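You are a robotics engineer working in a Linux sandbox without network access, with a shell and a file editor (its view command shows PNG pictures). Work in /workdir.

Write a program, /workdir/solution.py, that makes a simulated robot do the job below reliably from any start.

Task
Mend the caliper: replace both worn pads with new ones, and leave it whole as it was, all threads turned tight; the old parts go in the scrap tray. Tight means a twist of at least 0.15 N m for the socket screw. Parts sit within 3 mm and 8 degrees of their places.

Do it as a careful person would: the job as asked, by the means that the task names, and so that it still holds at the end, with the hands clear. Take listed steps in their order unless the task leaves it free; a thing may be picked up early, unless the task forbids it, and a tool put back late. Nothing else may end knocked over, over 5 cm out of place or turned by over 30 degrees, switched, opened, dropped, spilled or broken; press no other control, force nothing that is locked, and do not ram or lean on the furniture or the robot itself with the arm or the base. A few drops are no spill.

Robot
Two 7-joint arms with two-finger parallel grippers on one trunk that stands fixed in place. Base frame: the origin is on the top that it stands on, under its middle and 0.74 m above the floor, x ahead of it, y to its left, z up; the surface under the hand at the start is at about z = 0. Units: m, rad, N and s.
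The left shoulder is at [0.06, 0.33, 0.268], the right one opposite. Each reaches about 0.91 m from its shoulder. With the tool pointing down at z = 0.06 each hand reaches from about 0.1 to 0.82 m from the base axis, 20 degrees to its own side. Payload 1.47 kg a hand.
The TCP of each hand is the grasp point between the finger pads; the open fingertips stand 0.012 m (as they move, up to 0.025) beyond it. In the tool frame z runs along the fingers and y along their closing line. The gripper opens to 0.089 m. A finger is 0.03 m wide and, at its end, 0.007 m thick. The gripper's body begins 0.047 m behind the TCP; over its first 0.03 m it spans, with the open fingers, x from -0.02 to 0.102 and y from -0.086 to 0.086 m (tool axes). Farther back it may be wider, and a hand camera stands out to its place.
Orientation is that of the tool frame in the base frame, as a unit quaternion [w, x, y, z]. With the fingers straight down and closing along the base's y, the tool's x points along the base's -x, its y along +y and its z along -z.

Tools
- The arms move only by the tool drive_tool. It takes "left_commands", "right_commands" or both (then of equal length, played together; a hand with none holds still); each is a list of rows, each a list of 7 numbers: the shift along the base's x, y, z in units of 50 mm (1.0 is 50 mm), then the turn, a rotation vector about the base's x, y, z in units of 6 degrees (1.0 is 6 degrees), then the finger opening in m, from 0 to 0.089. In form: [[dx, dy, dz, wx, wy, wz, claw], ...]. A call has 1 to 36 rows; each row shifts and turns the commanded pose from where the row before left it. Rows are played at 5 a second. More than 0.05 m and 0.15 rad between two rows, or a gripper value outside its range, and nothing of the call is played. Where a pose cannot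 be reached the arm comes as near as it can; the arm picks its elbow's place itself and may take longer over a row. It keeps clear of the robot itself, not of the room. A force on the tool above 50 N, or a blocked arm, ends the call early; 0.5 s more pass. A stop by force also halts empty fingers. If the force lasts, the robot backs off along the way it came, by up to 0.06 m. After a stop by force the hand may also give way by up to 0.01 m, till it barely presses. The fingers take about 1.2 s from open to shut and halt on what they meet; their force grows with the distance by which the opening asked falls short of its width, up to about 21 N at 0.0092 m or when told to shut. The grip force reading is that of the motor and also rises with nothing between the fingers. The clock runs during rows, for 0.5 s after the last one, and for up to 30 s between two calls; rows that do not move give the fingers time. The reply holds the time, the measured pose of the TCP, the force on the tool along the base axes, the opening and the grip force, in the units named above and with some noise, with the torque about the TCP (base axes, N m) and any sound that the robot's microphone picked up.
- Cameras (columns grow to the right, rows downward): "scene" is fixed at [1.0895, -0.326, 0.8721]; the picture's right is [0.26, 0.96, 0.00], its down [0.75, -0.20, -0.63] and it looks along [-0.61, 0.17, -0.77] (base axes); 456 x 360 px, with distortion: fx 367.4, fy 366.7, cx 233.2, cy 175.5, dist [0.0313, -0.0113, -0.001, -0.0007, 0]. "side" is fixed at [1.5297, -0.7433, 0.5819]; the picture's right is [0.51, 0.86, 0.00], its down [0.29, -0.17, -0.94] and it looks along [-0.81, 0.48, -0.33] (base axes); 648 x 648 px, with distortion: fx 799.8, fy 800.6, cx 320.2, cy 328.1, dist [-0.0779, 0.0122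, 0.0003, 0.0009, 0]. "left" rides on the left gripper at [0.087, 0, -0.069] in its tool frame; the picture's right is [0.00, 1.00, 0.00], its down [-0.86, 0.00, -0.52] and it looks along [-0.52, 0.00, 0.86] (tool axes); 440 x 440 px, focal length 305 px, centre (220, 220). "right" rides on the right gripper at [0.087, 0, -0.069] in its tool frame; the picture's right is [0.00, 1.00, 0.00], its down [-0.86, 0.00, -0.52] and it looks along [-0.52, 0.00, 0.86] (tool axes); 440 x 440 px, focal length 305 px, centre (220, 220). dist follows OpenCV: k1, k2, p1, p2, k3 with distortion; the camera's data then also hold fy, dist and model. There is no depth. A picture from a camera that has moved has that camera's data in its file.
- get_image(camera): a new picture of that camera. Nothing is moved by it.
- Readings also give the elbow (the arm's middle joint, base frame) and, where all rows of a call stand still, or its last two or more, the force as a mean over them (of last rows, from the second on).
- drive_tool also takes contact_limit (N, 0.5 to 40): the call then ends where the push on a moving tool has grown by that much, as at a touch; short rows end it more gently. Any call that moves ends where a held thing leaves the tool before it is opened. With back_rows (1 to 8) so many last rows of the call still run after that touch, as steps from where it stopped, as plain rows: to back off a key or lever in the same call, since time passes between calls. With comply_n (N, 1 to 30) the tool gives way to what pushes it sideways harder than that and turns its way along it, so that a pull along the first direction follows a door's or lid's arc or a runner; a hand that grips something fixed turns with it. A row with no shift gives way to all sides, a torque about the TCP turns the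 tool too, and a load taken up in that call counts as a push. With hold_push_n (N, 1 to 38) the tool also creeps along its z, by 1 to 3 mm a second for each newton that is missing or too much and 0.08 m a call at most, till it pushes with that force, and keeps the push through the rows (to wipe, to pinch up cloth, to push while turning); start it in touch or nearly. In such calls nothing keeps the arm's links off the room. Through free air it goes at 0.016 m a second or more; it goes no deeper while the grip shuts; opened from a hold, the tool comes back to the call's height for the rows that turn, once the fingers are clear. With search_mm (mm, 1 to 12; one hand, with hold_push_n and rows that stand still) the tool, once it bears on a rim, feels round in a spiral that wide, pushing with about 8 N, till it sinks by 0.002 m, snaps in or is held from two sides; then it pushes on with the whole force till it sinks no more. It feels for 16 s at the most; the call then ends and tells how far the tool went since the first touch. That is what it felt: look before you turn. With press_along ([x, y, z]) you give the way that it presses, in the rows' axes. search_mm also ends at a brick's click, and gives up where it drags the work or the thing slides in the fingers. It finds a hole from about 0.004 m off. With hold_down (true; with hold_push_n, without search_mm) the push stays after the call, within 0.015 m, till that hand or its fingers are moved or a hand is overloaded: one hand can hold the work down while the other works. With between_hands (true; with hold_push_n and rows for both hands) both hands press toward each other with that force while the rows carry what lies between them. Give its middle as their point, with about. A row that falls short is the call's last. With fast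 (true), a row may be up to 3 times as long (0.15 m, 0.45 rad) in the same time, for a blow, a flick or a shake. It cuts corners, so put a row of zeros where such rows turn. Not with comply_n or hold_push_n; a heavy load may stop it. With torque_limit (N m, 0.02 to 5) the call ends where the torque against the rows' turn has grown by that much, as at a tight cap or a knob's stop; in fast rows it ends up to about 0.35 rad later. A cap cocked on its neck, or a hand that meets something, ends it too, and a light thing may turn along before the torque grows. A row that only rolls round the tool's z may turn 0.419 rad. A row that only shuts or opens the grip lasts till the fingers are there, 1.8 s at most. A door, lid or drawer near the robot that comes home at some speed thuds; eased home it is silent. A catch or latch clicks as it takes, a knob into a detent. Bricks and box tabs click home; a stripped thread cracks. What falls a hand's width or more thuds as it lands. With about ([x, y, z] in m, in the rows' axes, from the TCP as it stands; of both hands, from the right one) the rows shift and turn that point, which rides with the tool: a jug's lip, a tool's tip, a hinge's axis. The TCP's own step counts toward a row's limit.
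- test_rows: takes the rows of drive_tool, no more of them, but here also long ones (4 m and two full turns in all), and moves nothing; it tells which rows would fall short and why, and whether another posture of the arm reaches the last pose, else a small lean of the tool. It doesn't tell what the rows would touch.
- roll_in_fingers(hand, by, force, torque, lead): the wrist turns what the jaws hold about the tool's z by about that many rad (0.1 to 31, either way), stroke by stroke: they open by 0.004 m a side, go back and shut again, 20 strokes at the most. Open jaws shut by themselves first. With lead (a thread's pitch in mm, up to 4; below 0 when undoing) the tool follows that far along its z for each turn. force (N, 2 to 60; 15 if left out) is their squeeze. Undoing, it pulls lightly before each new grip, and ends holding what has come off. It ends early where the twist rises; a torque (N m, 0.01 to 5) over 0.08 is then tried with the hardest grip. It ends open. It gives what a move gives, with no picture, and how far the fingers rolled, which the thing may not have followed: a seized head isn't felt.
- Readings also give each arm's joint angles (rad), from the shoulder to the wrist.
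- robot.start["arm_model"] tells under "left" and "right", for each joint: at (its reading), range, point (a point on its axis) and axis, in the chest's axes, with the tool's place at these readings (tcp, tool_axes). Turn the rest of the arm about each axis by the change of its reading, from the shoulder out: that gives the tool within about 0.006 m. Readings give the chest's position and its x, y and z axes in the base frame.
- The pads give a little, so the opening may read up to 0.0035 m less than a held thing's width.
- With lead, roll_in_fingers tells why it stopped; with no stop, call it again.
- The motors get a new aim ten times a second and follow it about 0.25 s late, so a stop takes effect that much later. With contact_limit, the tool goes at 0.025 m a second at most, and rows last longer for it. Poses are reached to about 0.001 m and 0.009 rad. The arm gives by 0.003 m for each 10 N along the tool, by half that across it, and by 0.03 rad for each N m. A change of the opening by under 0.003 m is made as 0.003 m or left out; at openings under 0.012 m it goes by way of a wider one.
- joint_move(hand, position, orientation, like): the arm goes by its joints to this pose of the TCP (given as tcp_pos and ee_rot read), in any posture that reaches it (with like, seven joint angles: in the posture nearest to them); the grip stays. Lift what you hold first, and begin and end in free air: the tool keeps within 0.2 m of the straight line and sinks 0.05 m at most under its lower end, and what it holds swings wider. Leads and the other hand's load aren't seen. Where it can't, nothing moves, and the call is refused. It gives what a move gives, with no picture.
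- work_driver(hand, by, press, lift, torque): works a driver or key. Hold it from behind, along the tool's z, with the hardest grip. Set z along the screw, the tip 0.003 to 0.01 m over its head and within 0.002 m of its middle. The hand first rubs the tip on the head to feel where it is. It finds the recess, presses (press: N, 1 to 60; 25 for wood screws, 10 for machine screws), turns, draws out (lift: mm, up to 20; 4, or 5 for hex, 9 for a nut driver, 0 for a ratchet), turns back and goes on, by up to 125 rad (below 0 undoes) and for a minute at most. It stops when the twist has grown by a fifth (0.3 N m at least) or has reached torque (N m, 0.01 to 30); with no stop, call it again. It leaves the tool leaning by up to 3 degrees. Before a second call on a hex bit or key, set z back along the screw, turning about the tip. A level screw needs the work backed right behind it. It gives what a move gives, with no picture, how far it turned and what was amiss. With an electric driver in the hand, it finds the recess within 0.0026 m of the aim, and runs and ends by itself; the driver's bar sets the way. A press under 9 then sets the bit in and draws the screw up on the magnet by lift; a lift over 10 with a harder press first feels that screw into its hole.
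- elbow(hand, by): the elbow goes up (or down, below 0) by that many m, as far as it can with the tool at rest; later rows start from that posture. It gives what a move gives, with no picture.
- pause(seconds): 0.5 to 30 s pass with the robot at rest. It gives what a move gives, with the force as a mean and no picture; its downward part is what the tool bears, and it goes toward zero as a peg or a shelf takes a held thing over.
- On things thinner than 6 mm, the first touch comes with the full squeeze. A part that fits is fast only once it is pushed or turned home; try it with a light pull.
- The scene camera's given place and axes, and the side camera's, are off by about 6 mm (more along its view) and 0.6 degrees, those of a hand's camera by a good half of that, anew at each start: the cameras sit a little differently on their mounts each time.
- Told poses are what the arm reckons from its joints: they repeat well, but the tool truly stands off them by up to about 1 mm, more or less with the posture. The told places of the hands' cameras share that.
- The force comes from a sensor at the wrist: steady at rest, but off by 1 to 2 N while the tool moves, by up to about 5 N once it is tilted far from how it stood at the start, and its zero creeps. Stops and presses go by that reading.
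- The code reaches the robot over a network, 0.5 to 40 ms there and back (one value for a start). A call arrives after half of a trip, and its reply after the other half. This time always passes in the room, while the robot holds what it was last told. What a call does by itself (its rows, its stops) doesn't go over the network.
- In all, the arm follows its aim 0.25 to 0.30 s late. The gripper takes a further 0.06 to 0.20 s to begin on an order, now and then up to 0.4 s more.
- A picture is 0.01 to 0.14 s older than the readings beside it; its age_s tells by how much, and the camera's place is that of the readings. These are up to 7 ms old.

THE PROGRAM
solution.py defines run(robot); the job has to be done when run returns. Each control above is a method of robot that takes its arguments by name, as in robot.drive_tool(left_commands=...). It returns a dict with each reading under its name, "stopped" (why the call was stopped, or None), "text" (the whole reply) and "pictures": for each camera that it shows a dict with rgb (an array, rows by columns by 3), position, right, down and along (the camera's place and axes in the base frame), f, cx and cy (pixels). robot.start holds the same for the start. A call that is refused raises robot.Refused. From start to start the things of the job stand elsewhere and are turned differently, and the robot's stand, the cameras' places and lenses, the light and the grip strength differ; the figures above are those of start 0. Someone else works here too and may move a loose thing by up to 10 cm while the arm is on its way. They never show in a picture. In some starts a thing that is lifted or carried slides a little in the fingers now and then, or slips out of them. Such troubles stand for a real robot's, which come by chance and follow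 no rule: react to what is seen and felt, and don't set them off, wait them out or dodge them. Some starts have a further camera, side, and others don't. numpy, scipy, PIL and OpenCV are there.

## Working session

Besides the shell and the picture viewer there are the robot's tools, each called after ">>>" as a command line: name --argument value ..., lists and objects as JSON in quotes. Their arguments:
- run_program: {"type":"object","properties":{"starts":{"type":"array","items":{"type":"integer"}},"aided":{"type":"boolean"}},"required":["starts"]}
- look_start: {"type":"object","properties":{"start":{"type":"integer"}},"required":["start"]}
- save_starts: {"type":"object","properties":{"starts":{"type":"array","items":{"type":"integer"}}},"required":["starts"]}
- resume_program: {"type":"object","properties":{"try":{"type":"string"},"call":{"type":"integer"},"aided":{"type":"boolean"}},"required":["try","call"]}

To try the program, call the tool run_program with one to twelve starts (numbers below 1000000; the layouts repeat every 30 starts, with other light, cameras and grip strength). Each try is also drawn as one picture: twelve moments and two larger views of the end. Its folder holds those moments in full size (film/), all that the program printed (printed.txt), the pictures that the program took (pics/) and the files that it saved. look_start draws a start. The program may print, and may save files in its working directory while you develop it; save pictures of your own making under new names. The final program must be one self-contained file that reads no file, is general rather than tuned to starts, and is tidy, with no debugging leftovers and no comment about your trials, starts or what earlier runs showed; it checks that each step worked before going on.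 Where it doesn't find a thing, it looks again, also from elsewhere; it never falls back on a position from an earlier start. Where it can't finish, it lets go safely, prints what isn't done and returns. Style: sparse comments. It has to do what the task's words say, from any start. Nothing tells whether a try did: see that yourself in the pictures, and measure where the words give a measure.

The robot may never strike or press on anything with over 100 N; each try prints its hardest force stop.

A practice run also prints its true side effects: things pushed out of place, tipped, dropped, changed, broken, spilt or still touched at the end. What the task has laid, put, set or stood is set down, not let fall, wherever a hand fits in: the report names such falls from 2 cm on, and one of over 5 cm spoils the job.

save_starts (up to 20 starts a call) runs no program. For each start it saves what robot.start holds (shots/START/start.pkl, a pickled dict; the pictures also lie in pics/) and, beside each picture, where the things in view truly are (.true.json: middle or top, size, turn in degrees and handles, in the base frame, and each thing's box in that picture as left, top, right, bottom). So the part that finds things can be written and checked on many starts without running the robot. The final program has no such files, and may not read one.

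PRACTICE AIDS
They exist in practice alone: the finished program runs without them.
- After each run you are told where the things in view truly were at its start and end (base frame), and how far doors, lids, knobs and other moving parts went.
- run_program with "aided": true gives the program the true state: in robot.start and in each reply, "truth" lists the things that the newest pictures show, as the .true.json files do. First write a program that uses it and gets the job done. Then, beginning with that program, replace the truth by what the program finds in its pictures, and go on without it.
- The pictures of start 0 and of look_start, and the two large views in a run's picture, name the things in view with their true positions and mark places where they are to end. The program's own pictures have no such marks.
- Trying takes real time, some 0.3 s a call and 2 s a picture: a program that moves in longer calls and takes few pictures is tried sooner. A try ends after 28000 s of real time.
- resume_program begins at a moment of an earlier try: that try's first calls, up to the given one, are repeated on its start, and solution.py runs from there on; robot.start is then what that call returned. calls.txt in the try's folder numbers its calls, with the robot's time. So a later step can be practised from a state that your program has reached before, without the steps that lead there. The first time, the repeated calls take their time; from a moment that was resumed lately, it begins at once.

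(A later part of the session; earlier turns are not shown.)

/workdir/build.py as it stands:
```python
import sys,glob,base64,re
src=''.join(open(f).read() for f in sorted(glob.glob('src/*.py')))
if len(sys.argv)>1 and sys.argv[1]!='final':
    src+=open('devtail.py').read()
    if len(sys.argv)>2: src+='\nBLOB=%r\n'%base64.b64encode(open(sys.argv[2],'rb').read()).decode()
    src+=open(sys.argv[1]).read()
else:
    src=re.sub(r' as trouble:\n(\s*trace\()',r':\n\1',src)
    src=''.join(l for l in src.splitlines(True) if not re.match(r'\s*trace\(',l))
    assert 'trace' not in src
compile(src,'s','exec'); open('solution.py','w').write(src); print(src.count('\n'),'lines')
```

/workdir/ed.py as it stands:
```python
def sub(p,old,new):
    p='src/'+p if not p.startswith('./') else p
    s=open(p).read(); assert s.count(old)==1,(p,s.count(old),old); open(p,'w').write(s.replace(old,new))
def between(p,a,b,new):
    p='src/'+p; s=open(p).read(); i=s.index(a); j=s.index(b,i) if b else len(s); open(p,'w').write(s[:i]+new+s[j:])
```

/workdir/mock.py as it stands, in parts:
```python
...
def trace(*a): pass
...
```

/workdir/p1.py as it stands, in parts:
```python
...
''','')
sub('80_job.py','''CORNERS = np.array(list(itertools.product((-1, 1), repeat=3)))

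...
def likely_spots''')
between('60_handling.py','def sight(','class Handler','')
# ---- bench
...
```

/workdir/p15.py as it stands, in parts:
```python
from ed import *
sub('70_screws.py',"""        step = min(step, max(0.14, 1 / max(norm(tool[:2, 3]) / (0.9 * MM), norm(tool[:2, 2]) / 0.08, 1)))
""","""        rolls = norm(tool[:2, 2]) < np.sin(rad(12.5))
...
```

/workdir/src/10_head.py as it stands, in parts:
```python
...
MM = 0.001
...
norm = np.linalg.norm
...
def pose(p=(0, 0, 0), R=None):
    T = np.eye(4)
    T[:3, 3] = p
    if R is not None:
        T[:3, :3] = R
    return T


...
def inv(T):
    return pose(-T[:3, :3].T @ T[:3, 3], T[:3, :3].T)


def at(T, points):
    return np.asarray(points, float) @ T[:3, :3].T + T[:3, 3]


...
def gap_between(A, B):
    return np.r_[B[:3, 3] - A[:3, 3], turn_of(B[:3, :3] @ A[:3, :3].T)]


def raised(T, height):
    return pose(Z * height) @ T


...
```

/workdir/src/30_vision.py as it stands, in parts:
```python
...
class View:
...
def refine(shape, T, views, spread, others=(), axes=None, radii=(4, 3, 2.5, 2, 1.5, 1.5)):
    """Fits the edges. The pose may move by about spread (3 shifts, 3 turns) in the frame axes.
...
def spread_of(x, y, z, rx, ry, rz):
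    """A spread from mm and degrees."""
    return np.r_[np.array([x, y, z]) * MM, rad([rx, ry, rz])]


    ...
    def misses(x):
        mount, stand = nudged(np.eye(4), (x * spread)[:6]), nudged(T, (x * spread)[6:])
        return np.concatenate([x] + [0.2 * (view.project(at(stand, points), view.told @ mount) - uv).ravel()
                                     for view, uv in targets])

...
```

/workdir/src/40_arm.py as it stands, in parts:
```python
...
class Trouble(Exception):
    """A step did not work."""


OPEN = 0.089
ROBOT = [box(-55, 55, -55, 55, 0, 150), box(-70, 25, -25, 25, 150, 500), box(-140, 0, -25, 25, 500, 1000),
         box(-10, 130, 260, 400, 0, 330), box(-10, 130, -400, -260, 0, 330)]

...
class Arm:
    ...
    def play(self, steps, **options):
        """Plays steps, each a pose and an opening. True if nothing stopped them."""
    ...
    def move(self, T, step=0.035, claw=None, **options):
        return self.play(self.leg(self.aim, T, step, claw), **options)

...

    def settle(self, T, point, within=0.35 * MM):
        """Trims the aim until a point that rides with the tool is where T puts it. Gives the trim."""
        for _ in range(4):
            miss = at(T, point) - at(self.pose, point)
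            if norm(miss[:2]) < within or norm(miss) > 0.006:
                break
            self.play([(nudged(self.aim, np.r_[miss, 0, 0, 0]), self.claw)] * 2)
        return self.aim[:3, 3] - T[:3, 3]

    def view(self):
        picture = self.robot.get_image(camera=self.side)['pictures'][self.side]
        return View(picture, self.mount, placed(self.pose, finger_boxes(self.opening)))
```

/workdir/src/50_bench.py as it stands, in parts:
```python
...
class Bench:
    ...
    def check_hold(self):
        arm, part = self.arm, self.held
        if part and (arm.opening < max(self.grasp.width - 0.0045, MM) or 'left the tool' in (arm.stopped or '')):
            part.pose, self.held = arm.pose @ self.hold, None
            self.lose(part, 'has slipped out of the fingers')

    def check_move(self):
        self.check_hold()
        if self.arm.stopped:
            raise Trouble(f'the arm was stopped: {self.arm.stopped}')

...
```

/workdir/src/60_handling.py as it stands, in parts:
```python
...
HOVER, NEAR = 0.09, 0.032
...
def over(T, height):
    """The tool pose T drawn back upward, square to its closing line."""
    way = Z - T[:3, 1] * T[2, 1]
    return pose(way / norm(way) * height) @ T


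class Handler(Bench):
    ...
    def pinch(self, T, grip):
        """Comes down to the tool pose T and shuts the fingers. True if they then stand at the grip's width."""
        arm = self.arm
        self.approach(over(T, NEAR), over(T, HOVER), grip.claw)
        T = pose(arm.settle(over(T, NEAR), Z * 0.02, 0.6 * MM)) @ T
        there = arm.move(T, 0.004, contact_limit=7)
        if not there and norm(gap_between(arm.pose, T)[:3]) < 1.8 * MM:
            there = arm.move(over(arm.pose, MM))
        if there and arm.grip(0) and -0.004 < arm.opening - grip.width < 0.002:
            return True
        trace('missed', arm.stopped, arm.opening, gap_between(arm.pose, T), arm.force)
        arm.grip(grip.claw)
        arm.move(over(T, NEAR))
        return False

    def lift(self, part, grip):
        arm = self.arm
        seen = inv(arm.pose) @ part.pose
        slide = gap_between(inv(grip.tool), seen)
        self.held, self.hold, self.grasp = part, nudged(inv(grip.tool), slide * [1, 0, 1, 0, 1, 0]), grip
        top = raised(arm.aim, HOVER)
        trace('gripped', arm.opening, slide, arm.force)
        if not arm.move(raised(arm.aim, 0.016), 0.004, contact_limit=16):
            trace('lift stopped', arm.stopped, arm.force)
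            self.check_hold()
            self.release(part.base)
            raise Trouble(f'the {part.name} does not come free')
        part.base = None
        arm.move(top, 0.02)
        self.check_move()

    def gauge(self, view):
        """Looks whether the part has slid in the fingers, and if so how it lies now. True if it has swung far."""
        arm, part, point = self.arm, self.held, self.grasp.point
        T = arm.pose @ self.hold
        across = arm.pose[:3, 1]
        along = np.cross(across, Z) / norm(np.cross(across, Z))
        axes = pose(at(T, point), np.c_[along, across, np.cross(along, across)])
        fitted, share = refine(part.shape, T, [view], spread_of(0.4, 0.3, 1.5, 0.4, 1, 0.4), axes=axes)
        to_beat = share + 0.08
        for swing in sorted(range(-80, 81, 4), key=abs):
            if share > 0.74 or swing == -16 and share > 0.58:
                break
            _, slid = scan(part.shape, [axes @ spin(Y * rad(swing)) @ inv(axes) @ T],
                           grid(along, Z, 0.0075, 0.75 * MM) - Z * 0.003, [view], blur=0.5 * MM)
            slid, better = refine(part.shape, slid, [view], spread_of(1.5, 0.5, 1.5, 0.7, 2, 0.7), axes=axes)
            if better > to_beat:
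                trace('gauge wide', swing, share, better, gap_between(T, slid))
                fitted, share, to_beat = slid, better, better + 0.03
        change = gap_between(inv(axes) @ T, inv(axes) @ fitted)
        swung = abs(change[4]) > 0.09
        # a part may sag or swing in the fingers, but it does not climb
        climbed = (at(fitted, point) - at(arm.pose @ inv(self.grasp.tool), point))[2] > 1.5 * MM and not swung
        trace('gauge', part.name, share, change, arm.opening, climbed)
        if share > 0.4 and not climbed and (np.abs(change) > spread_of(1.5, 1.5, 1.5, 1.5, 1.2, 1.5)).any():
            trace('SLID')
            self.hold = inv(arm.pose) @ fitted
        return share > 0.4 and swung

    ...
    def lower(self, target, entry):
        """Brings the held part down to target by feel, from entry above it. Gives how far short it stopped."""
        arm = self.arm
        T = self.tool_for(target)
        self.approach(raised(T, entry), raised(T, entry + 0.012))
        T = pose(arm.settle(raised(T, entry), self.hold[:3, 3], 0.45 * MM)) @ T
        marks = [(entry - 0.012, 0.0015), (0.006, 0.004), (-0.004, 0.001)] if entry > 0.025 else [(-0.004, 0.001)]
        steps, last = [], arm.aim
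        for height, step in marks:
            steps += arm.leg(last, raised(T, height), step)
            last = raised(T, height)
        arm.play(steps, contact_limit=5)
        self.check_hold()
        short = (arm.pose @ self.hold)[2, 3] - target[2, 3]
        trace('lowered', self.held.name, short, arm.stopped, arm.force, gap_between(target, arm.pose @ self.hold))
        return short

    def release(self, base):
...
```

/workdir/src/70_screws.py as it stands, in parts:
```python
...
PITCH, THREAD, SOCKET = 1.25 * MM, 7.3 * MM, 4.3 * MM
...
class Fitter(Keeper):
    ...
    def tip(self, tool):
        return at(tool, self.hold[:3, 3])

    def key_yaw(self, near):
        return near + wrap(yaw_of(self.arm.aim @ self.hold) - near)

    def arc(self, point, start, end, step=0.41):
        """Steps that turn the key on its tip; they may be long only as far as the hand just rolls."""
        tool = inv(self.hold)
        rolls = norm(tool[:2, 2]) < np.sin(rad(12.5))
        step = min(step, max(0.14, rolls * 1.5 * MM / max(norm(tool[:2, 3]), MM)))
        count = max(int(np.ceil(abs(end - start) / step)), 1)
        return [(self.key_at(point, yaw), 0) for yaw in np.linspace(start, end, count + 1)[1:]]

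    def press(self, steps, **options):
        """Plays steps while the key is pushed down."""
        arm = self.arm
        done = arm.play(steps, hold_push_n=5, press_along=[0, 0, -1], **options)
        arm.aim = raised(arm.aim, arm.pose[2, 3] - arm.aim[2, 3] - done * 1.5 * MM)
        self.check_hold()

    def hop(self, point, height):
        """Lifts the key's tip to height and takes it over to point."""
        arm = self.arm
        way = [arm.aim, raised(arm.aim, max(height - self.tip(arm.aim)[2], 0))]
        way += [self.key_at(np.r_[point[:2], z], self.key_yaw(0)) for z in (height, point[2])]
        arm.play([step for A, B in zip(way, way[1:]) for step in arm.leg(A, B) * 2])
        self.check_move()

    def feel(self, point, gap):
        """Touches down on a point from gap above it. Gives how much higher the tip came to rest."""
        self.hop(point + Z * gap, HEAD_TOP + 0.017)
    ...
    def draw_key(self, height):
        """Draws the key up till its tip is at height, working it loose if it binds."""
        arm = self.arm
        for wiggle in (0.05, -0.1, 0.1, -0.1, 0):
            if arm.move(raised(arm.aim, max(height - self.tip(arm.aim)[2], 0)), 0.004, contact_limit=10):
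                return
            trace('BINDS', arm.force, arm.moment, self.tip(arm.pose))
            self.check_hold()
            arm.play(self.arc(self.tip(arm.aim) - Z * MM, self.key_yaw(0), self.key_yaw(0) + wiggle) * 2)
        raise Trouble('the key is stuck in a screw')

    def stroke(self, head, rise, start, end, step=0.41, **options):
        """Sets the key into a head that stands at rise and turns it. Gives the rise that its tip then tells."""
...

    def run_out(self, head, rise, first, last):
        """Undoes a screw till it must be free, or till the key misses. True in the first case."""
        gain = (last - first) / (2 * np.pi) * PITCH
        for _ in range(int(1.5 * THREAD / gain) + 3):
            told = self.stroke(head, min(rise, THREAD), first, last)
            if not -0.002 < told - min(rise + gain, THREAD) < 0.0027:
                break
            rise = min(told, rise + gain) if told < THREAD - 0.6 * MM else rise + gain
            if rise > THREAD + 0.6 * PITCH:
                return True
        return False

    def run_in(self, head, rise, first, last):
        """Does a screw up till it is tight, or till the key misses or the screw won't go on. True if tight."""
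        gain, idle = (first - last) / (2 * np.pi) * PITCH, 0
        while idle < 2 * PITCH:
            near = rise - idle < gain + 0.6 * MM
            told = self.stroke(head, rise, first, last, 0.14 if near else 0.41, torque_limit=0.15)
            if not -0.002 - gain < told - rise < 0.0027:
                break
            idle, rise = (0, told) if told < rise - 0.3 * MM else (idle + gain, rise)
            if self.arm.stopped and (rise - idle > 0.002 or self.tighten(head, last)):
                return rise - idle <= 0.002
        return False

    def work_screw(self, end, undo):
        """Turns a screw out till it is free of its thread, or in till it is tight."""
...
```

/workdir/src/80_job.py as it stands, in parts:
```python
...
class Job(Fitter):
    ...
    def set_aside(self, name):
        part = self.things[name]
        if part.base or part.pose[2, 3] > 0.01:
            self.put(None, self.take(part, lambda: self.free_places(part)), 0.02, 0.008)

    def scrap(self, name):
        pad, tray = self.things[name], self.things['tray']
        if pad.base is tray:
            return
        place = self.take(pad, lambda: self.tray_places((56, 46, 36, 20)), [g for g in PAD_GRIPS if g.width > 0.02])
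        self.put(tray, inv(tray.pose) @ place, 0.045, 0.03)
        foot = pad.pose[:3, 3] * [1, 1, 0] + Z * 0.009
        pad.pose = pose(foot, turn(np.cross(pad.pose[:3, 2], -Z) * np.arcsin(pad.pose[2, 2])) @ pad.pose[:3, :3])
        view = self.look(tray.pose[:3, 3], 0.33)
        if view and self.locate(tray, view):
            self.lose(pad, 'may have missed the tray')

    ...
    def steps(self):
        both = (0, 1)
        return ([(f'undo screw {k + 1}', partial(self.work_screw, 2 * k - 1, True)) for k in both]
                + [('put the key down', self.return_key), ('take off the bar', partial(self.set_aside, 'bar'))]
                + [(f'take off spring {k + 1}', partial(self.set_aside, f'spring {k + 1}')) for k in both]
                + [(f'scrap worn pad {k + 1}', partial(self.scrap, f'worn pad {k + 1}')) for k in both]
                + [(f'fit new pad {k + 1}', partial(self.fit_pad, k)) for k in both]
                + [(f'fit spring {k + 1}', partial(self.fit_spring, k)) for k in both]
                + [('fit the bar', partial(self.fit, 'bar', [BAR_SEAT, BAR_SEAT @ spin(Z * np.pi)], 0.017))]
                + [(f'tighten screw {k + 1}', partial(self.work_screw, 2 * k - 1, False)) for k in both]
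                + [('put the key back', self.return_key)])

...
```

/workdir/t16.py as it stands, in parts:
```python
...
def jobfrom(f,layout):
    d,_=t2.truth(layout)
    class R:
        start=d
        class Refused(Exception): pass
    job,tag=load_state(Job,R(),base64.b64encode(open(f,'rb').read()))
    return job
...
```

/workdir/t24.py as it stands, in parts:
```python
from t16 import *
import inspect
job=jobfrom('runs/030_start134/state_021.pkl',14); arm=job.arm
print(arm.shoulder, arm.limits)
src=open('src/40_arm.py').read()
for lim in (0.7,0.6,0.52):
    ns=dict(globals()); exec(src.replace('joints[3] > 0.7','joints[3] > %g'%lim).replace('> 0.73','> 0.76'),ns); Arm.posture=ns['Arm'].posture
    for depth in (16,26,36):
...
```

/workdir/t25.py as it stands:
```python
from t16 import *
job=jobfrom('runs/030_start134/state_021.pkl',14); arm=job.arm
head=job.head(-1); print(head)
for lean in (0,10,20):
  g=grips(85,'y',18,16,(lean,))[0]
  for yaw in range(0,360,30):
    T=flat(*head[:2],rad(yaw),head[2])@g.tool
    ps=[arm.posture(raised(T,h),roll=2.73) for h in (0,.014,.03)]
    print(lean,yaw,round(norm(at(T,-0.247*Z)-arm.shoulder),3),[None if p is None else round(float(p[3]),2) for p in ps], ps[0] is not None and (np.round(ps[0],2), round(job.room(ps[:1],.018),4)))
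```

```bash
cd /workdir && sed -i "s/^    d,_=t2.truth(layout)/    d,_=t2.truth(layout); d=dict(d,arm_model=pickle.load(open(f,'rb'))['start']['arm_model'])/" t16.py && python3 t25.py && python3 t24.py; python3 mock.py 5 | cut -c1-200; sed -n 1,60p mock.py
```

```text
[ 0.7578 -0.2001  0.128 ]
0 0 0.738 [None, None, None] False
0 30 0.738 [None, None, None] False
0 60 0.738 [None, None, None] False
0 90 0.738 [None, None, None] False
0 120 0.738 [None, None, None] False
0 150 0.738 [None, None, None] False
0 180 0.738 [None, None, None] False
0 210 0.738 [None, None, None] False
0 240 0.738 [None, None, None] False
0 270 0.738 [None, None, None] False
0 300 0.738 [None, None, None] False
0 330 0.738 [None, None, None] False
10 0 0.697 [None, None, None] False
10 30 0.698 [None, None, None] False
10 60 0.711 [0.79, 0.72, None] (array([0.14, 0.88, 0.  , 0.79, 0.14, 1.36, 2.21]), np.float64(0.0574))
10 90 0.731 [None, None, None] False
10 120 0.752 [None, None, None] False
10 150 0.769 [None, None, None] False
10 180 0.778 [None, None, None] False
10 210 0.776 [None, None, None] False
10 240 0.765 [None, None, None] False
10 270 0.746 [None, None, None] False
10 300 0.724 [None, None, None] False
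10 330 0.706 [0.87, 0.81, 0.72] (array([ 0.22,  0.84, -0.  ,  0.87, -0.12,  1.31, -2.37]), np.float64(0.0574))
20 0 0.654 [None, None, None] False
20 30 0.658 [1.32, 1.29, 1.25] (array([0.15, 0.61, 0.  , 1.32, 0.16, 0.9 , 2.69]), np.float64(0.0573))
20 60 0.684 [1.1, 1.07, 1.02] (array([0.1 , 0.72, 0.  , 1.1 , 0.31, 1.13, 2.09]), np.float64(0.0573))
20 90 0.724 [None, None, None] False
20 120 0.766 [None, None, None] False
20 150 0.799 [None, None, None] False
20 180 0.815 [None, None, None] False
20 210 0.812 [None, None, None] False
20 240 0.79 [None, None, None] False
20 270 0.754 [None, None, None] False
20 300 0.712 [0.78, 0.7, None] (array([ 0.29,  0.9 , -0.  ,  0.78, -0.35,  1.4 , -1.75]), np.float64(0.0573))
20 330 0.675 [1.19, 1.16, 1.11] (array([ 0.25,  0.67, -0.  ,  1.19, -0.28,  1.04, -2.25]), np.float64(0.0573))
[ 0.0599 -0.3301  0.2682] [[-3.0543  3.0543]
 [-2.0246  2.0595]
 [-3.0543  3.0543]
 [-0.0524  3.1591]
 [-3.0543  3.0543]
 [-1.6581  3.1067]
 [-3.0543  3.0543]]
0.7 16 [(0, -5), (6, -5), (10, 100), (12, 110), (15, 125), (20, 135)]
0.7 26 [(0, -5), (6, 25), (10, 100), (12, 115), (15, 130), (20, 140)]
0.7 36 [(0, -5), (6, 50), (10, 110), (12, 120), (15, 130), (20, 140)]
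0.6 16 [(0, -5), (6, 50), (10, 110), (12, 120), (15, 130), (20, 140)]
0.6 26 [(0, -5), (6, 70), (10, 115), (12, 125), (15, 135), (20, 145)]
0.6 36 [(0, -5), (6, 80), (10, 120), (12, 130), (15, 140), (20, 150)]
0.52 16 [(0, -5), (6, 65), (10, 115), (12, 125), (15, 135), (20, 145)]
0.52 26 [(0, -5), (6, 80), (10, 120), (12, 130), (15, 140), (20, 150)]
0.52 36 [(0, -5), (6, 95), (10, 130), (12, 140), (15, 145), (20, 150)]
5 OK 8s cpu jointjump [ 1.   0.2 -0.8 -0.1 -0.3  0.   0.2]|key w18 lean20->20 tilt0|sweep 240|sweep 240|key w18 lean20->20 tilt0|bar w24 lean0->0 tilt0|spring1 w35 lean0->0 tilt0|spring2 w35 lean0->0 
# kinematic mock: checks planning on every layout
from lib import *
import t2, sys
class Fake:
    def __init__(s,st): s.start=st
LOG=[]
import lib
def trace(*a): pass
lib.trace=trace
def m_play(self,steps,**o):
    for T,claw in steps:
        q=self.posture(T,self.joints,3.05)
        if q is None and T[2,3]<.3: LOG.append('unreach %s'%np.round(T[:3,3],3))
        elif q is not None:
            if np.abs(q-self.joints).max()>0.7: LOG.append('jointjump %s'%np.round(q-self.joints,1))
            self.joints=q
        self.aim=self.pose=T; self.claw=claw; self.opening=max(claw,JOB.want) if claw==0 else claw
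    self.stopped=None; self.t=getattr(self,'t',0)+len(steps)*.2+.5
    return True
def m_jump(self,T,q): self.aim=self.pose=T; self.joints=q; self.t=getattr(self,'t',0)+3
Arm.play,Arm.jump,Arm.view=m_play,m_jump,lambda s:None
class M(Job):
    want=0
    def inspect(s,*a): return False
    def locate(s,*a): return False
    def gauge(s,*a,**k): pass
    def plan(s,part,places,choice):
        g,T=Job.plan(s,part,places,choice)
        if g:
            s.want=g.width
            LOG.append('%s w%.0f lean%.0f->%.0f tilt%.0f'%(part.name.replace(' ',''),g.width*1000,np.degrees(np.arccos(-g.tool[2,2])),np.degrees(np.arccos(-(T@g.tool)[2,2])),np.degrees(np.arccos(min(T[2,2],1)))))
        return g,T
    def feel(s,*a): Job.feel(s,*a); return 0
    def lower(s,target,entry):
        s.arm.move(target@inv(s.hold)); return 0
    def work_screw(s,end,undo):
        s.take_key(); a,b=s.sweep(s.head(end),s.hold)[::1 if undo else -1]
        if undo: LOG.append('sweep %.0f'%np.degrees(b-a))
        s.aim_key(end,a,b); s.feel_screw(end)
        s.stroke(s.head(end),0,a,b);s.stroke(s.head(end),.007,a,b); s.arm.move(raised(s.arm.aim,.03))
    def find_caliper(s):
        s.add('caliper',CALIPER,s.true['caliper'])
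        for arm in s.arms: arm.move(raised(arm.aim,max(.42-arm.aim[2,3],0)))
        s.arm,w=sorted(s.arms,key=lambda a:-norm(a.shoulder-s.true['caliper'][:3,3])); s.park(); s.arm=w
    def find_leaflet(s): s.add('leaflet',LEAFLET,s.true['leaflet'])
    def find(s,k):
        n=[]; Arm.view=lambda a:n.append(1); s.look(s.true[k][:3,3],.33); Arm.view=lambda a:None
        if not n: LOG.append('NOLOOK '+k)
        return s.add(k,FIRST_LOOKS[k][0],s.true[k])
    def calibrate(s): s.travel(pose(s.true['caliper'][:3,3])@flat(0,0,np.pi,.24)@DOWN)
def draw(job,tag):
    im=np.full((420,420,3),255,np.uint8); c=job.things['caliper'].pose[:3,3]
    px=lambda P:np.c_[210-(P[:,1]-c[1])*350,210-(P[:,0]-c[0])*350].astype(np.int32)
    for t in job.things.values():
        for B,h in placed(t.pose,t.shape.boxes): cv2.polylines(im,[cv2.convexHull(px(at(B,CORNERS*h)))],True,(200,0,0) if t.name[:3] in('bar','spr','wor') else (0,0,0))
    for B,h in ROBOT: cv2.polylines(im,[cv2.convexHull(px(at(B,CORNERS*h)))],True,(0,0,255))
    cv2.putText(im,str(tag),(3,14),0,.5,(0,120,0)); return im
ims=[]; ALL=[t2.truth(s)[1] for s in range(30)]
MI=np.diag([1.,-1,1,1]); ALL+=[{k:MI@T@(MI if k=='holder' else np.diag([-1.,1,1,1])) for k,T in o.items()} for o in ALL]
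for s in (map(int,sys.argv[1:]) if sys.argv[1:] else range(30)):
```

```bash
cd /workdir && grep -h '' /dev/null; for r in runs/01[89]* runs/02[0-8]*; do grep -H ' gauge [a-z]' $r/printed.txt | grep -v wide ; done | python3 -c "
import sys,re
for l in sys.stdin:
    m=re.findall(r'\[([^\]]*)\]',l)
    try: v=[float(x) for x in m[1].split()]
    except: continue
    if len(v)==6 and v[2]>1.3: print(re.sub(' +',' ',l.strip().replace('runs/','').replace('/printed.txt','')))
" | head -40; grep -n 'climb' p*.py | cut -c1-200 | grep -v 'climb(' | head; grep -h 'lift stopped' runs/*/printed.txt | head
```

```text
018_start34:[104 255s] gauge key 0.8333 [ -1. -0.2 2.4 1.5 -31.6 -1. ] 0.018
018_start55:[221 436s] gauge worn pad 2 0.8068 [ 1. 0.4 3.3 -3.2 -59.1 4.7] 0.0299
018_start55:[230 452s] gauge worn pad 2 0.8372 [ 0.7 -0.5 2.7 -0.4 -42. -5.5] 0.0299
020_start67:[29 40s] gauge key 0.8 [ -0.1 -0.3 3. -5. -23.2 2.2] 0.0179
021_start111:[180 344s] gauge worn pad 1 0.7353 [ 1.4 0.7 2.2 7.5 -44.2 6.4] 0.0301 False
025_start112:[532 839s] gauge spring 1 0.6471 [ 4.3 1. 4.7 2.7 89.9 0.8] 0.0105 True
025_start112:[534 842s] gauge spring 1 0.7586 [ -1.2 0.1 5.7 -1.3 493.2 0.2] 0.0105 False
026_start111:[144 286s] gauge key 0.7984 [ -1.1 0.1 6.8 0.8 -63.5 0.9] 0.07 False
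028_start121:[78 142s] gauge key 0.831 [ -0.3 -0.2 2.5 1. -59.9 -0.7] 0.018 False
028_start121:[86 159s] gauge key 0.7746 [-0.4 0.2 2.5 -2.3 0.5 -1.6] 0.018 False
p2.py:97:        # a part may sag or swing in the fingers, but it does not climb
p2.py:98:        climbed = (at(fitted, point) - at(arm.pose @ inv(self.grasp.tool), point))[2] > 1.5 * MM and not swung
p2.py:99:        trace('gauge', part.name, share, change, arm.opening, climbed)
p2.py:100:        if share > 0.4 and not climbed and (np.abs(change) > spread_of(1.5, 1.5, 1.5, 1.5, 1.2, 1.5)).any():
p4.py:2:between('30_vision.py','    _, T = scan(shape, yawed(T, np.degrees(spread[5])','def climb','''    _, found = scan(shape, yawed(T, np.degrees(spread[5]) * np.array([0, -1, -0.5, 0.5, 1])),
[278 471s] lift stopped stopped in row 4 (right hand): the held thing left the tool; the comma
[279 468s] lift stopped stopped in row 4 (right hand): the held thing left the tool; the comma [-0.3 -0.5  0.4]
[561 842s] lift stopped stopped in row 4 (right hand): the held thing left the tool; the comma [-0.1 -0.3  0. ]
```

```bash
cd /workdir && cp -r src src_v3 && cat > p16.py <<'E'
from ed import *
between('40_arm.py','    def settle(','    def view(','''    def settle(self, T, point, within):
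        """Trims the arm's pose until a point that rides with the tool is where T puts it."""
        for _ in range(4):
            miss = at(T, point) - at(self.pose, point)
            if norm(miss[:2]) < within or norm(miss) > 0.006:
                break
            trace('  settle', miss * 1000)
            self.aim = pose(at(self.pose, point) - at(self.aim, point)) @ self.aim
            self.play([(T, self.claw)] * 2)

''')
sub('60_handling.py',"        T = pose(arm.settle(over(T, NEAR), Z * 0.02, 0.6 * MM)) @ T\n","        arm.settle(over(T, NEAR), Z * 0.02, 0.6 * MM)\n")
sub('60_handling.py',"        T = pose(arm.settle(raised(T, entry), self.hold[:3, 3], 0.45 * MM)) @ T\n","        arm.settle(raised(T, entry), self.hold[:3, 3], 0.45 * MM)\n")
sub('40_arm.py','''    """A step did not work."""
''','''    """A step did not work."""


class Stuck(Trouble):
    """A part does not come out of its place."""
''')
between('60_handling.py',"        top = raised(arm.aim, HOVER)\n","        part.base = None\n",'''        start = arm.aim
        trace('gripped', arm.opening, slide, arm.force)
        if not arm.move(raised(start, 0.028), 0.004, contact_limit=12):
            trace('lift stopped', arm.stopped, arm.force)
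            self.check_hold()
            arm.move(start, 0.004, contact_limit=12)
            self.release(part.base)
            raise Stuck(f'the {part.name} does not come free')
''')
sub('60_handling.py',"arm.move(top, 0.02)","arm.move(raised(start, HOVER), 0.021)")
between('60_handling.py',"        change = gap_between(inv(axes) @ T, inv(axes) @ fitted)\n","            trace('SLID')",'''        swung = norm(gap_between(T, fitted)[3:]) > 0.09
        # a part may sag or swing in the fingers, but it does not climb
        climbed = (at(fitted, point) - at(arm.pose @ inv(self.grasp.tool), point))[2]
        if climbed > 1.2 * MM and not swung:
            fitted, _ = refine(part.shape, raised(fitted, -climbed), [view], spread_of(1.5, 0.5, 0.02, 0.7, 2, 0.7), axes=axes)
        change = gap_between(inv(axes) @ T, inv(axes) @ fitted)
        trace('gauge', part.name, share, change, arm.opening, climbed)
        if share > 0.4 and (np.abs(change) > spread_of(1.5, 1.5, 1.5, 1.5, 1.2, 1.5)).any():
''')
between('70_screws.py',"        for wiggle in (0.05,","        raise Trouble('the key is stuck",'''        for wiggle in (0.05, -0.1, 0.1, -0.1, 0.1, 0):
            free = arm.move(raised(arm.aim, max(height - self.tip(arm.aim)[2], 0)), 0.004, contact_limit=10)
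            self.check_hold()
            if free and self.tip(arm.pose)[2] > height - 1.5 * MM:
                return
            trace('BINDS', free, arm.force, arm.moment, self.tip(arm.pose)[2] - height)
            arm.aim = raised(arm.aim, arm.pose[2, 3] - arm.aim[2, 3])
            if not free:
                arm.play(self.arc(self.tip(arm.aim) - Z * MM, self.key_yaw(0), self.key_yaw(0) + wiggle) * 2)
''')
sub('70_screws.py',"""        self.check_move()
        self.press([(arm.aim, 0)] * 3""","""        self.check_move()
        arm.settle(arm.aim, self.hold[:3, 3], 0.7 * MM)
        trace('  poised', (self.tip(arm.pose) - over) * 1000, arm.force, arm.moment)
        self.press([(arm.aim, 0)] * 3""")
between('70_screws.py',"    def run_out(","    def run_in(",'''    def run_out(self, head, rise, first, last):
        """Undoes a screw till it turns without rising, or till the key misses. True if it is out of its thread."""
        gain, idle, shallow = (last - first) / (2 * np.pi) * PITCH, 0, 0
        while idle < 1.3 * PITCH:
            told = self.stroke(head, rise, first, last)
            ahead = told - min(rise + gain, THREAD)
            shallow += ahead > 1.3 * MM
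            if not -0.002 < ahead < 0.0027 or shallow > 2:
                return False
            if ahead <= 1.3 * MM:
                idle, rise = (0, told) if min(told, THREAD) > rise + 0.4 * MM else (idle + gain, rise)
        return rise > THREAD - 1.3 * MM

''')
sub('80_job.py',"    def scrap(self, name):",'''    def take_off_bar(self):
        try:
            self.set_aside('bar')
        except Stuck:
            for end in (-1, 1):
                self.work_screw(end, True)
            raise

    def scrap(self, name):''')
sub('80_job.py',"partial(self.set_aside, 'bar')","self.take_off_bar")
E
python3 p16.py && echo "def run(robot): dev_run(robot, 4)" > e7.py && python3 build.py e7.py runs/030_start134/state_021.pkl && grep -n 'settle' src/*.py mock.py
```

```text
1836 lines
src/40_arm.py:169:    def settle(self, T, point, within):
src/40_arm.py:175:            trace('  settle', miss * 1000)
src/60_handling.py:153:        arm.settle(over(T, NEAR), Z * 0.02, 0.6 * MM)
src/60_handling.py:224:        arm.settle(raised(T, entry), self.hold[:3, 3], 0.45 * MM)
src/70_screws.py:130:        arm.settle(arm.aim, self.hold[:3, 3], 0.7 * MM)
```

>>> resume_program --try "030_start134" --call 21 --aided true

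```text
start 134: the program ran to its end; ended at 621 s after 248 calls; force stops 0; side effects: none; picture: runs/031_start134/film.png
truly, at the start (base frame, m): new brake pad middle [0.748, -0.471, 0.04], turned 83.0 degrees; pad spring middle [0.724, -0.2, 0.099], turned 90.0 degrees; new brake pad middle [0.699, -0.465, 0.04], turned 83.0 degrees; pad spring middle [0.676, -0.2, 0.099], turned 90.0 degrees; retaining bar middle [0.7, -0.2, 0.119], turned 90.0 degrees; socket screw middle [0.758, -0.2, 0.114], turned 90.0 degrees; socket screw middle [0.642, -0.2, 0.114], turned 90.0 degrees; worn pad middle [0.722, -0.2, 0.072], turned 90.0 degrees; worn pad middle [0.678, -0.2, 0.072], turned -90.0 degrees; scrap tray top [0.673, 0.07, 0.004], turned 83.0 degrees; hex key middle [0.582, -0.506, 0.054], turned -166.0 degrees; key holder middle [0.573, -0.472, 0.018], turned 104.0 degrees; leaflet middle [0.42, -0.195, 0.133], turned 90.0 degrees; pad holder middle [0.725, -0.469, 0.013], turned 83.0 degrees; scrap tray middle [0.673, 0.07, 0.015], turned 83.0 degrees
truly, at the end (base frame, m): new brake pad middle [0.748, -0.471, 0.04], turned 83.0 degrees; pad spring middle [0.724, -0.2, 0.099], turned 90.0 degrees; new brake pad middle [0.699, -0.465, 0.04], turned 83.0 degrees; pad spring middle [0.676, -0.2, 0.099], turned 90.0 degrees; retaining bar middle [0.701, -0.36, 0.01], turned 90.0 degrees; socket screw middle [0.758, -0.36, 0.014], turned 70.0 degrees; socket screw middle [0.642, -0.36, 0.014], turned -78.0 degrees; worn pad middle [0.722, -0.2, 0.072], turned 90.0 degrees; worn pad middle [0.678, -0.2, 0.072], turned -90.0 degrees; scrap tray top [0.673, 0.07, 0.004], turned 83.0 degrees; hex key middle [0.582, -0.505, 0.054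], turned -166.0 degrees; brake caliper middle [0.7, -0.2, 0.072], turned 90.0 degrees; pad holder middle [0.725, -0.469, 0.013], turned 83.0 degrees; key holder middle [0.572, -0.472, 0.018], turned 103.0 degrees; leaflet middle [0.42, -0.195, 0.133], turned 90.0 degrees
2.524] None
[225 529s]   drawn [-0.2477  0.0008 10.6055] [-0.2  0.1  0.4]
[227 538s]   settle [ 0.6479 -0.6629 -0.4016]
[228 539s]   poised [-0.0607 -0.0062  0.1019] [-0.7  0.2  0.1] [-0.03 -0.14  0.03]
[230 548s] stroke [-1.3093  0.1911  6.4002] [-3.3 -1.6  4.7] [-0.16  0.11 -0.02] [ 0.496 -2.524] None
[231 550s]   drawn [-0.0844 -0.0986  9.804 ] [-0.6  0.1 -0.2]
[233 559s]   poised [ 0.0164 -0.0743  0.3992] [-0.7  0.1  0.1] [ 0.01 -0.13  0.02]
[235 568s] stroke [-1.0469  0.4116  6.6036] [-2.  -0.8  4.4] [-0.2   0.03  0.01] [ 0.492 -2.524] None
[239 573s]      TRUE socket screw [0.642, -0.2, 0.122] -78.0 [0.013, 0.013, 0.028]
[239 573s]      TRUE hex key [0.675, -0.201, 0.199] -49.0 [0.07, 0.018, 0.095]
[239 573s] gauge key 0.7627 [-2.  -0.1 -1.8 -1.1 32.3 -4.1] 0.018 0.0035
[239 573s] SLID
[241 577s] felt -0.0028 [-0.62  0.14  1.52]
[243 580s] felt 0.0078 [-0.94  0.19  3.26]
[244 582s] STATE 2
[244 582s] ===== 2 put the key down
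[247 586s]      TRUE socket screw [0.642, -0.2, 0.122] -79.0 [0.013, 0.013, 0.028]
[247 586s]      TRUE hex key [0.581, -0.506, 0.103] -166.0 [0.07, 0.018, 0.095]
[247 586s] gauge key 0.7627 [  1.4   0.3  -2.9   3.7 -12.2  -0.7] 0.018 0.0032
[247 586s] SLID
[247 586s] locate holder 0.7674 [-0.5 -0.   0.2 -0.4  0.  -6.2]
[248 587s]   settle [-0.694  -0.1453 -0.7274]
[250 593s] lowered key -0.0029 None [-0.6  0.6  3.1] [-0.3 -0.3 -2.9 -2.4  1.2 -1. ]
[251 593s]      TRUE hex key [0.58, -0.506, 0.054] -166.0 [0.07, 0.018, 0.095]
[251 593s]      TRUE key holder [0.572, -0.472, 0.018] 103.0 [0.132, 0.05, 0.036]
[251 593s] locate holder 0.814 [ -0.9  -0.5  -0.   -1.1  -0.1 -13.8]
[253 596s] STATE 3
[253 596s] ===== 3 take off the bar
[253 596s] take bar 0.024 [ 0.  0. -1.] [ 0.7003 -0.3601  0.    ]
[256 599s]      TRUE hex key [0.582, -0.505, 0.054] -166.0 [0.07, 0.018, 0.095]
[256 599s] inspect bar 0.8392 [ 0.3  0.1  0.3  5.9 -5.3  0.7]
[259 604s] gripped 0.024 [-0.2  0.1  1.  -1.1 -0.1  1.3] [-0.43  0.05  1.  ]
[264 610s]      TRUE retaining bar [0.7, -0.36, 0.042] 90.0 [0.024, 0.142, 0.02]
[264 610s]      TRUE socket screw [0.758, -0.36, 0.037] 70.0 [0.013, 0.013, 0.028]
[264 610s]      TRUE socket screw [0.641, -0.36, 0.038] -79.0 [0.013, 0.013, 0.028]
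[264 610s] gauge bar 0.6234 [-0.  -0.1 -0.2  1.  -5.9  0.6] 0.024 -0.0012
[266 616s]   <drive_tool> stopped in row 24 (right hand): TOUCH
[266 616s] lowered bar 0.0007 stopped in row 24 (right hand): TOUCHu [ 0.   0.3 -0.8] [ 0.5  0.   0.7  2.  -5.9  2.2]
[268 619s] STATE 4
ALL DONE
```

```bash
cd /workdir && sed -E 's/ \[0\.[0-9]+, 0\.[0-9]+, 0\.[0-9]+\]$//; s/  +/ /g; s/([0-9]\.[0-9][0-9])[0-9]+/\1/g' runs/031_start134/printed.txt | grep -e stroke -e poised -e settle -e BINDS -e drawn -e 'TRUE sock' -e gauge | cut -c1-100 | head -150; grep felt runs/031_start134/printed.txt
```

```text
[24 36s] TRUE socket screw [0.75, -0.2, 0.11] 90.0
[24 36s] TRUE socket screw [0.64, -0.2, 0.11] 90.0
[32 48s] gauge key 0.77 [ 1.3 -0.8 -0.2 -4.8 -6.7 3.4] 0.01 0.00
[37 57s] BINDS True [ 0.1 0.1 -0.1] [-0.01 0.01 -0.01] -0.00
[38 57s] drawn [-6.12 0.29 4.39] [-0.4 0.2 -0.5]
[39 58s] settle [ 0.52 0.50 -0.19]
[40 59s] poised [0.37 0.09 0.29] [ 0. 0.2 -0.3] [-0.04 0. -0.01]
[41 63s] stroke [-0.08 1.28 -0.10] [-1.4 -1. 4.7] [-0.12 0.13 -0.03] [ 0.57 -1.03] None
[42 64s] BINDS True [ 0. 0. -0.4] [-0.02 -0.01 0. ] -0.00
[43 65s] drawn [0.85 0.56 4.49] [ 0. 0.3 -0.2]
[44 69s] settle [-0.20 -0.70 -0.60]
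[45 70s] poised [-0.23 -0.65 0.10] [-0.1 0.2 -0.4] [-0.02 -0.01 -0.01]
[46 74s] stroke [-0.01 0.93 0.39] [-0.6 0.4 4.1] [-0.06 0.06 -0.02] [ 0.55 -1.04] None
[47 75s] BINDS True [-0.4 0.4 -0.3] [-0.06 -0.06 -0.04] -0.00
[48 76s] drawn [ 0.25 -0.01 4.69] [-0.1 0.2 -0.5]
[49 80s] settle [ 0.97 0.19 -0.89]
[50 81s] poised [ 0.42 -0.39 -0.40] [-0.4 0. -0.3] [ 0.01 -0.05 0.02]
[51 85s] stroke [0.24 1.57 0.69] [-1.1 0.4 4.5] [-0.04 0.12 -0.02] [ 0.53 -1.04] None
[52 86s] BINDS True [ 0. 0.1 -0.4] [-0.03 -0.01 -0.01] -0.00
[53 87s] drawn [0.84 0.57 3.89] [ 0.1 0.3 -0.3]
[54 90s] poised [ 0.34 0.37 -0.50] [-0.3 0.1 -0.5] [-0.01 -0.04 0. ]
[55 95s] stroke [0.37 1.82 0.80] [-0.6 0.6 4.2] [0.02 0.1 0. ] [ 0.51 -1.06] None
[56 96s] BINDS True [ 0. 0.5 -1. ] [-0.07 0. 0. ] -0.00
[57 97s] drawn [ 0.55 -0.52 4.19] [ 0. 0.2 -0.5]
[58 100s] poised [ 0.30 0.12 -0.20] [ 0. 0.1 -0.4] [-0.01 0. -0.01]
[59 104s] stroke [0.22 1.90 1.00] [-0.8 0.1 4.3] [ 0. 0.09 -0.01] [ 0.49 -1.06] None
[60 106s] BINDS True [ 0. 0.3 -0.5] [-0.05 0. -0.01] -0.00
[61 106s] drawn [0.25 0.36 4.39] [-0.1 0. -0.3]
[62 110s] settle [-0.03 -0.98 -0.09]
[63 111s] settle [-0.03 0.91 0.10]
[64 112s] poised [ 0.63 -0.21 -0.30] [-0.1 0. -0.3] [0.01 0. 0. ]
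[65 116s] stroke [0.52 1.53 1.19] [-1. -0.3 4.6] [-0.03 0.16 0. ] [ 0.48 -1.07 ] None
[66 117s] BINDS True [-0.2 0.3 -0.1] [-0.07 -0.02 -0.01] -0.00
[67 118s] drawn [-0.28 0.11 4.49] [ 0.1 0.2 -0.3]
[68 122s] settle [ 0.80 -0.62 0.00]
[69 123s] settle [-0.62 0.99 0.30]
[70 124s] settle [-0.72 -0.60 -0.39]
[71 125s] settle [ 0.57 -0.50 0.00]
[72 126s] poised [ 0.12 -0.39 -0.20] [-0.2 0.1 -0.1] [ 0. -0.02 0. ]
[73 130s] stroke [0.14 1.77 1.5 ] [-1.4 0.4 4.5] [-0.01 0.12 -0.02] [ 0.47 -1.07] None
[74 131s] drawn [ 0.31 -0.11 3.99] [ 0. -0.4 0. ]
[75 135s] poised [ 0.37 0.12 -1.60 ] [-0.3 -0.1 0. ] [ 0.03 -0.04 0.01]
[76 139s] stroke [0.25 1.47 1.69] [0. 0.6 4.6] [-0.01 0.03 0. ] [ 0.46 -1.08 ] None
[77 140s] BINDS True [-0.4 0.3 -0.5] [-0.06 -0.06 -0.03] -0.00
[78 141s] drawn [-0.23 -0.37 5.19] [-0.2 -0.1 -0.2]
[79 145s] poised [ 0.42 0.18 -0.20] [-0.1 0. -0.2] [ 0. -0.02 0.01]
[80 149s] stroke [0.12 1.49 1.89 ] [-1.2 -0.3 4.9] [-0.11 0.13 -0.02] [ 0.45 -1.07] None
[81 150s] BINDS True [-0.2 -0.3 0.7] [-0.05 0. 0.01] -0.00
[82 151s] drawn [ 0.21 -0.42 5.49] [ 0.1 0. -0.2]
[83 154s] settle [ 0.65 -0.33 -0.39]
[84 155s] poised [ 0.14 -0.46 0.09] [-0.2 0.2 -0.4] [-0.03 -0.03 0. ]
[85 160s] stroke [0.22 1.23 2.39] [-1.5 -0.1 4.3] [-0.07 0.06 -0.04] [ 0.45 -1.08] None
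[86 161s] BINDS True [-0.3 0.4 -0.5] [-0.06 -0.04 -0.02] -0.00
[87 161s] drawn [1.23 0.04 5.59] [-0.1 0.3 -0.3]
[88 165s] poised [0.17 0.37 0.19] [-0.4 0.1 -0.3] [ 0. -0.07 0.01]
[89 169s] stroke [0.39 1.39 2.70] [-0.7 0.5 4.9] [-0.01 0.06 -0.02] [ 0.45 -1.08] None
[90 170s] BINDS True [-0.2 0.3 0. ] [-0.09 -0.04 -0.02] -0.00
[91 171s] drawn [-0.19 -0.16 5.99] [-0.1 0.2 -0.5]
[92 175s] poised [0.10 0.49 0.50] [-0.4 0.1 -0.3] [-0.01 -0.05 0.01]
[93 179s] stroke [0.13 1.52 2.80 ] [-0.6 0.8 4.8] [-0.03 0.02 -0.02] [ 0.44 -1.08] None
[94 180s] BINDS True [-0.3 0.2 -0.3] [-0.05 -0.04 -0.02] -0.00
[95 181s] drawn [-1.13 0.74 5.99] [-0.4 0. -0.6]
[96 185s] poised [-0.00 0.58 0.29] [0.4 0.1 0. ] [ 0.01 0.06 -0.01]
[97 189s] stroke [0.17 1.73 2.89] [-0.3 0.6 4.2] [ 0. -0.04 -0.02] [ 0.43 -1.08] None
[98 190s] BINDS True [-0.3 0. -0.2] [-0.01 -0.04 -0.02] -0.00
[99 191s] drawn [-0.01 0.38 6.39] [-0.5 0.1 -0.2]
[100 195s] settle [ 0.25 -0.72 0.40]
[101 196s] poised [ 0.64 -0.17 0.79] [-0.5 0.1 -0.2] [ 0. -0.06 0.02]
[102 200s] stroke [-0.09 1.52 3.09] [-1.6 -0.1 4.3] [-0.08 0.13 -0.03] [ 0.44 -1.08] None
[103 201s] BINDS True [-0.3 0.4 -0.2] [-0.07 -0.06 -0.02] -0.00
[104 202s] drawn [-0.74 -0.72 6.99] [-0.3 0.1 -0.2]
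[105 205s] poised [-0.47 -0.11 0.49] [-0.5 0.1 0. ] [ 0. -0.05 0.01]
[106 210s] stroke [0.26 1.28 3.60] [-0.9 0. 4.7] [-0.08 0.05 -0.02] [ 0.43 -1.08] None
[107 211s] BINDS True [-0.2 0.2 -0.1] [-0.04 -0.03 -0.03] -0.00
[108 211s] drawn [-0.84 -0.32 7.29] [-0.5 0. -0.2]
[109 215s] settle [ 0.85 -0.97 -0.59]
[110 216s] settle [-0.64 0.62 -0.09]
[111 217s] poised [-0.15 0.07 -1.00] [-0.2 0.1 -0.1] [-0.01 -0.02 0. ]
[112 221s] stroke [0.36 1.19 3.49] [-1. 0.5 5.9] [ 0. 0.07 -0.03] [ 0.43 -1.08] None
[113 222s] BINDS True [-0.5 0.3 -0.4] [-0.05 -0.07 -0.03] -0.00
[114 223s] drawn [-0.13 0.09 8.09] [-0.4 0.2 0. ]
[115 227s] poised [-0.24 0.36 0.79] [-0.3 0.1 -0.3] [-0.01 -0.04 0.02]
[116 231s] stroke [0.07 1.02 4.19] [-0.5 0.1 4.5] [-0.06 0. -0.03] [ 0.43 -1.08] None
[117 232s] BINDS True [-0.1 0.1 -0.3] [-0.02 -0.02 0. ] -0.00
[118 234s] drawn [-0.63 -0.17 8.99] [-0.5 0. -0.3]
[119 238s] poised [ 0.12 -0.00 1.89] [-0.2 0.3 -0.1] [-0.02 -0.02 0. ]
[120 242s] stroke [0.00 0.93 4.59] [-1.5 1. 5.5] [ 0.05 -0.02 -0.06] [ 0.44 -1.08] None
[121 244s] BINDS True [ 0. 0. -0.3] [-0.01 0. -0.02] -0.00
[122 244s] drawn [-0.28 -0.44 7.79] [-0.5 0.2 -0.1]
[123 248s] settle [ 0.46 0.62 -0.10]
[124 249s] poised [ 0.22 0.39 -0.20] [-0.1 0. -0.3] [ 0. -0.02 0. ]
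[125 253s] stroke [0.07 1.23 5.09 ] [-1.5 0.1 4.5] [-0.12 0.08 -0.03] [ 0.43 -1.08] None
[126 254s] BINDS True [-0.4 0.2 -0.3] [-0.05 -0.06 -0.03] -0.00
[127 255s] drawn [0.03 0.92 8.09] [-0.2 0.3 -0.3]
[128 259s] settle [-0.67 -0.67 0.30]
[129 260s] poised [-0.58 -0.34 0.19] [-0.5 -0.1 -0.2] [ 0.03 -0.06 0.02]
[130 264s] stroke [-0.05 1.27 5.60] [-0.9 0. 5.8] [-0.13 -0.03 -0.05] [ 0.43 -1.08] None
[131 265s] BINDS True [-0.4 0.3 -0.3] [-0.06 -0.07 -0.04] -0.00
[132 266s] drawn [-0.29 -0.84 9.69] [-0.4 0.2 -0.3]
[133 270s] poised [-0.41 -0.32 0.39] [-0.4 0.2 0. ] [-0.01 -0.05 0. ]
[134 274s] stroke [0.03 0.87 5.79] [0.7 0.7 4.5] [ 0. -0.1 -0.03] [ 0.43 -1.08] None
[135 275s] drawn [-0.13 -1.78 8.19] [0. 0.6 0. ]
[136 279s] settle [ 0.93 -0.24 1.90]
[137 280s] settle [0.20 0.67 0.50]
[138 281s] poised [0.39 0.22 0.39] [-0.6 0. -0.3] [ 0. -0.09 0.02]
[139 285s] stroke [0.70 0.92 6.09] [-1. 0.1 4.9] [-0.05 0.01 -0.02] [ 0.43 -1.08] None
[140 286s] BINDS True [-0.2 0.3 -0.2] [-0.07 -0.04 -0.02] -0.00
[141 287s] drawn [0.80 0.32 9.59] [-0.4 0.1 -0.2]
[142 290s] settle [ 0.25 -0.93 -0.39]
[143 291s] settle [-0.84 0.36 0.50]
[144 292s] poised [-0.45 -0.36 0.19] [-0.4 0.3 -0.3] [-0.05 -0.06 0.01]
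[145 296s] stroke [0.18 0.48 5.99] [-1.2 0.6 5.6] [-0.06 0.08 -0.02] [ 0.43 -1.08] None
[146 298s] BINDS True [-0.2 2. -0.6] [ 0.03 -0.06 -0.03] -0.00
[147 298s] drawn [-0.07 -0.07 9.59] [-0.6 0.5 -0.1]
[148 302s] poised [-0.32 0.29 0.09] [-0.4 0.1 -0.1] [-0.02 -0.06 0.01]
[149 306s] stroke [0.04 0.77 5.9 ] [-0.5 1. 5.8] [-0.01 0.02 -0.02] [ 0.42 -1.08] None
[150 308s] BINDS True [-0.5 0.4 -0.2] [-0.09 -0.07 -0.02] -0.00
[151 308s] drawn [-0.48 0.38 9.99] [-0.7 0.4 -0.3]
[152 312s] settle [ 1.04 -0.41 -0.89]
[153 313s] settle [-0.45 1.08 0.60]
[154 314s] poised [0.35 0.41 0.19] [-0.5 0. -0.2] [ 0. -0.06 0.01]
[155 318s] stroke [0.55 0.91 5.99] [-0.3 1.3 3.6] [ 0.01 -0.05 -0.02] [ 0.42 -1.08] None
[156 319s] drawn [0.36 0.39 8.79] [-0.4 0.2 -0.3]
[157 323s] poised [-0.01 0.26 -1.09] [-0.4 0.4 -0.1] [-0.05 -0.05 0.01]
[158 327s] stroke [-0.30 1.21 5.99] [ 1.5 1.3 -0.3] [-0.06 -0.18 -0.01] [ 0.42 -1.08] None
[162 332s] TRUE socket screw [0.75, -0.2, 0.12] 70.0
[162 332s] gauge wide 0 0.44 0.69 [-0.2 -0.1 2.6 9.4 -4.1 1.5]
[162 332s] gauge wide -4 0.69 0.76 [-0.3 -0.5 2.1 5.6 -3. 1.2]
[162 332s] gauge key 0.76 [-0.7 -0.3 -0.5 -1.2 26. 2.6] 0.01 0.00
[167 341s] BINDS True [-0.6 0.4 -0.3] [-0.08 -0.09 -0.04] -0.00
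[171 348s] gauge key 0.74 [ 0.5 -0.4 -1.9 -4.1 -3.2 -0. ] 0.01 0.00
[176 357s] BINDS True [-0.7 0. -0.1] [ 0.01 -0.12 0.04] -0.00
[177 358s] drawn [ 5.40 -0.76 4.10 ] [-0.7 0.3 -0.1]
[178 359s] settle [0.99 0.99 0.20]
[179 360s] settle [-0.70 -0.80 0.20]
[180 361s] poised [-0.19 -0.39 0.49] [-0.5 0.4 0. ] [-0.05 -0.11 0.03]
[182 371s] stroke [-1.97 0.20 0.69] [-3.2 -0.5 4. ] [-0.17 0.18 -0.01] [ 0.6 -2.49] None
[183 372s] drawn [0.35 0.12 4.40] [-0.5 0.5 0.1]
[185 381s] poised [0.06 0.38 0.90] [-0.8 0. 0.1] [ 0.01 -0.14 0.02]
[187 390s] stroke [-1.89 0.24 1.50] [-2.9 -1.1 3.8] [-0.14 0.13 -0.03] [ 0.56 -2.50] None
[188 391s] drawn [ 0.10 -0.35 5.30] [-0.7 0.2 -0.5]
[190 400s] settle [ 0.72 0.14 -0.10]
[191 401s] settle [-0.73 0.31 0.20]
[192 402s] poised [-0.16 0.38 0.39] [-0.9 0.5 -0.1] [-0.06 -0.15 0.05]
[194 411s] stroke [-1.58 -0.16 1.99] [-2.3 -1.1 3.5] [-0.18 0.06 -0.03] [ 0.54 -2.50] None
[195 413s] drawn [ 0.62 -0.02 5.81] [-0.6 0.2 0.1]
[197 422s] poised [ 0.08 -0.29 -0.09] [-0.6 0.2 0.3] [-0.02 -0.13 0.03]
[199 431s] stroke [-1.52 -0.16 2.50] [-2.9 -1.5 4. ] [-0.25 0.06 -0.01] [ 0.52 -2.50] None
[200 432s] drawn [0.37 0.28 6.30] [-0.7 0.2 0.1]
[202 441s] poised [-0.60 0.12 0.69] [-0.8 0.4 0.2] [-0.03 -0.15 0.03]
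[34 52s] felt -0.0003 [-1.09 -0.14  3.43]
[36 56s] felt 0.0004 [-0.73  0.01  2.35]
[164 336s] felt -0.0019 [-1.3   0.19  3.19]
[166 340s] felt 0.0079 [-0.9   0.22  3.52]
[173 352s] felt -0.0018 [-0.82  0.23  1.96]
[175 356s] felt 0.0003 [-1.05  0.16  1.69]
[241 577s] felt -0.0028 [-0.62  0.14  1.52]
[243 580s] felt 0.0078 [-0.94  0.19  3.26]
```

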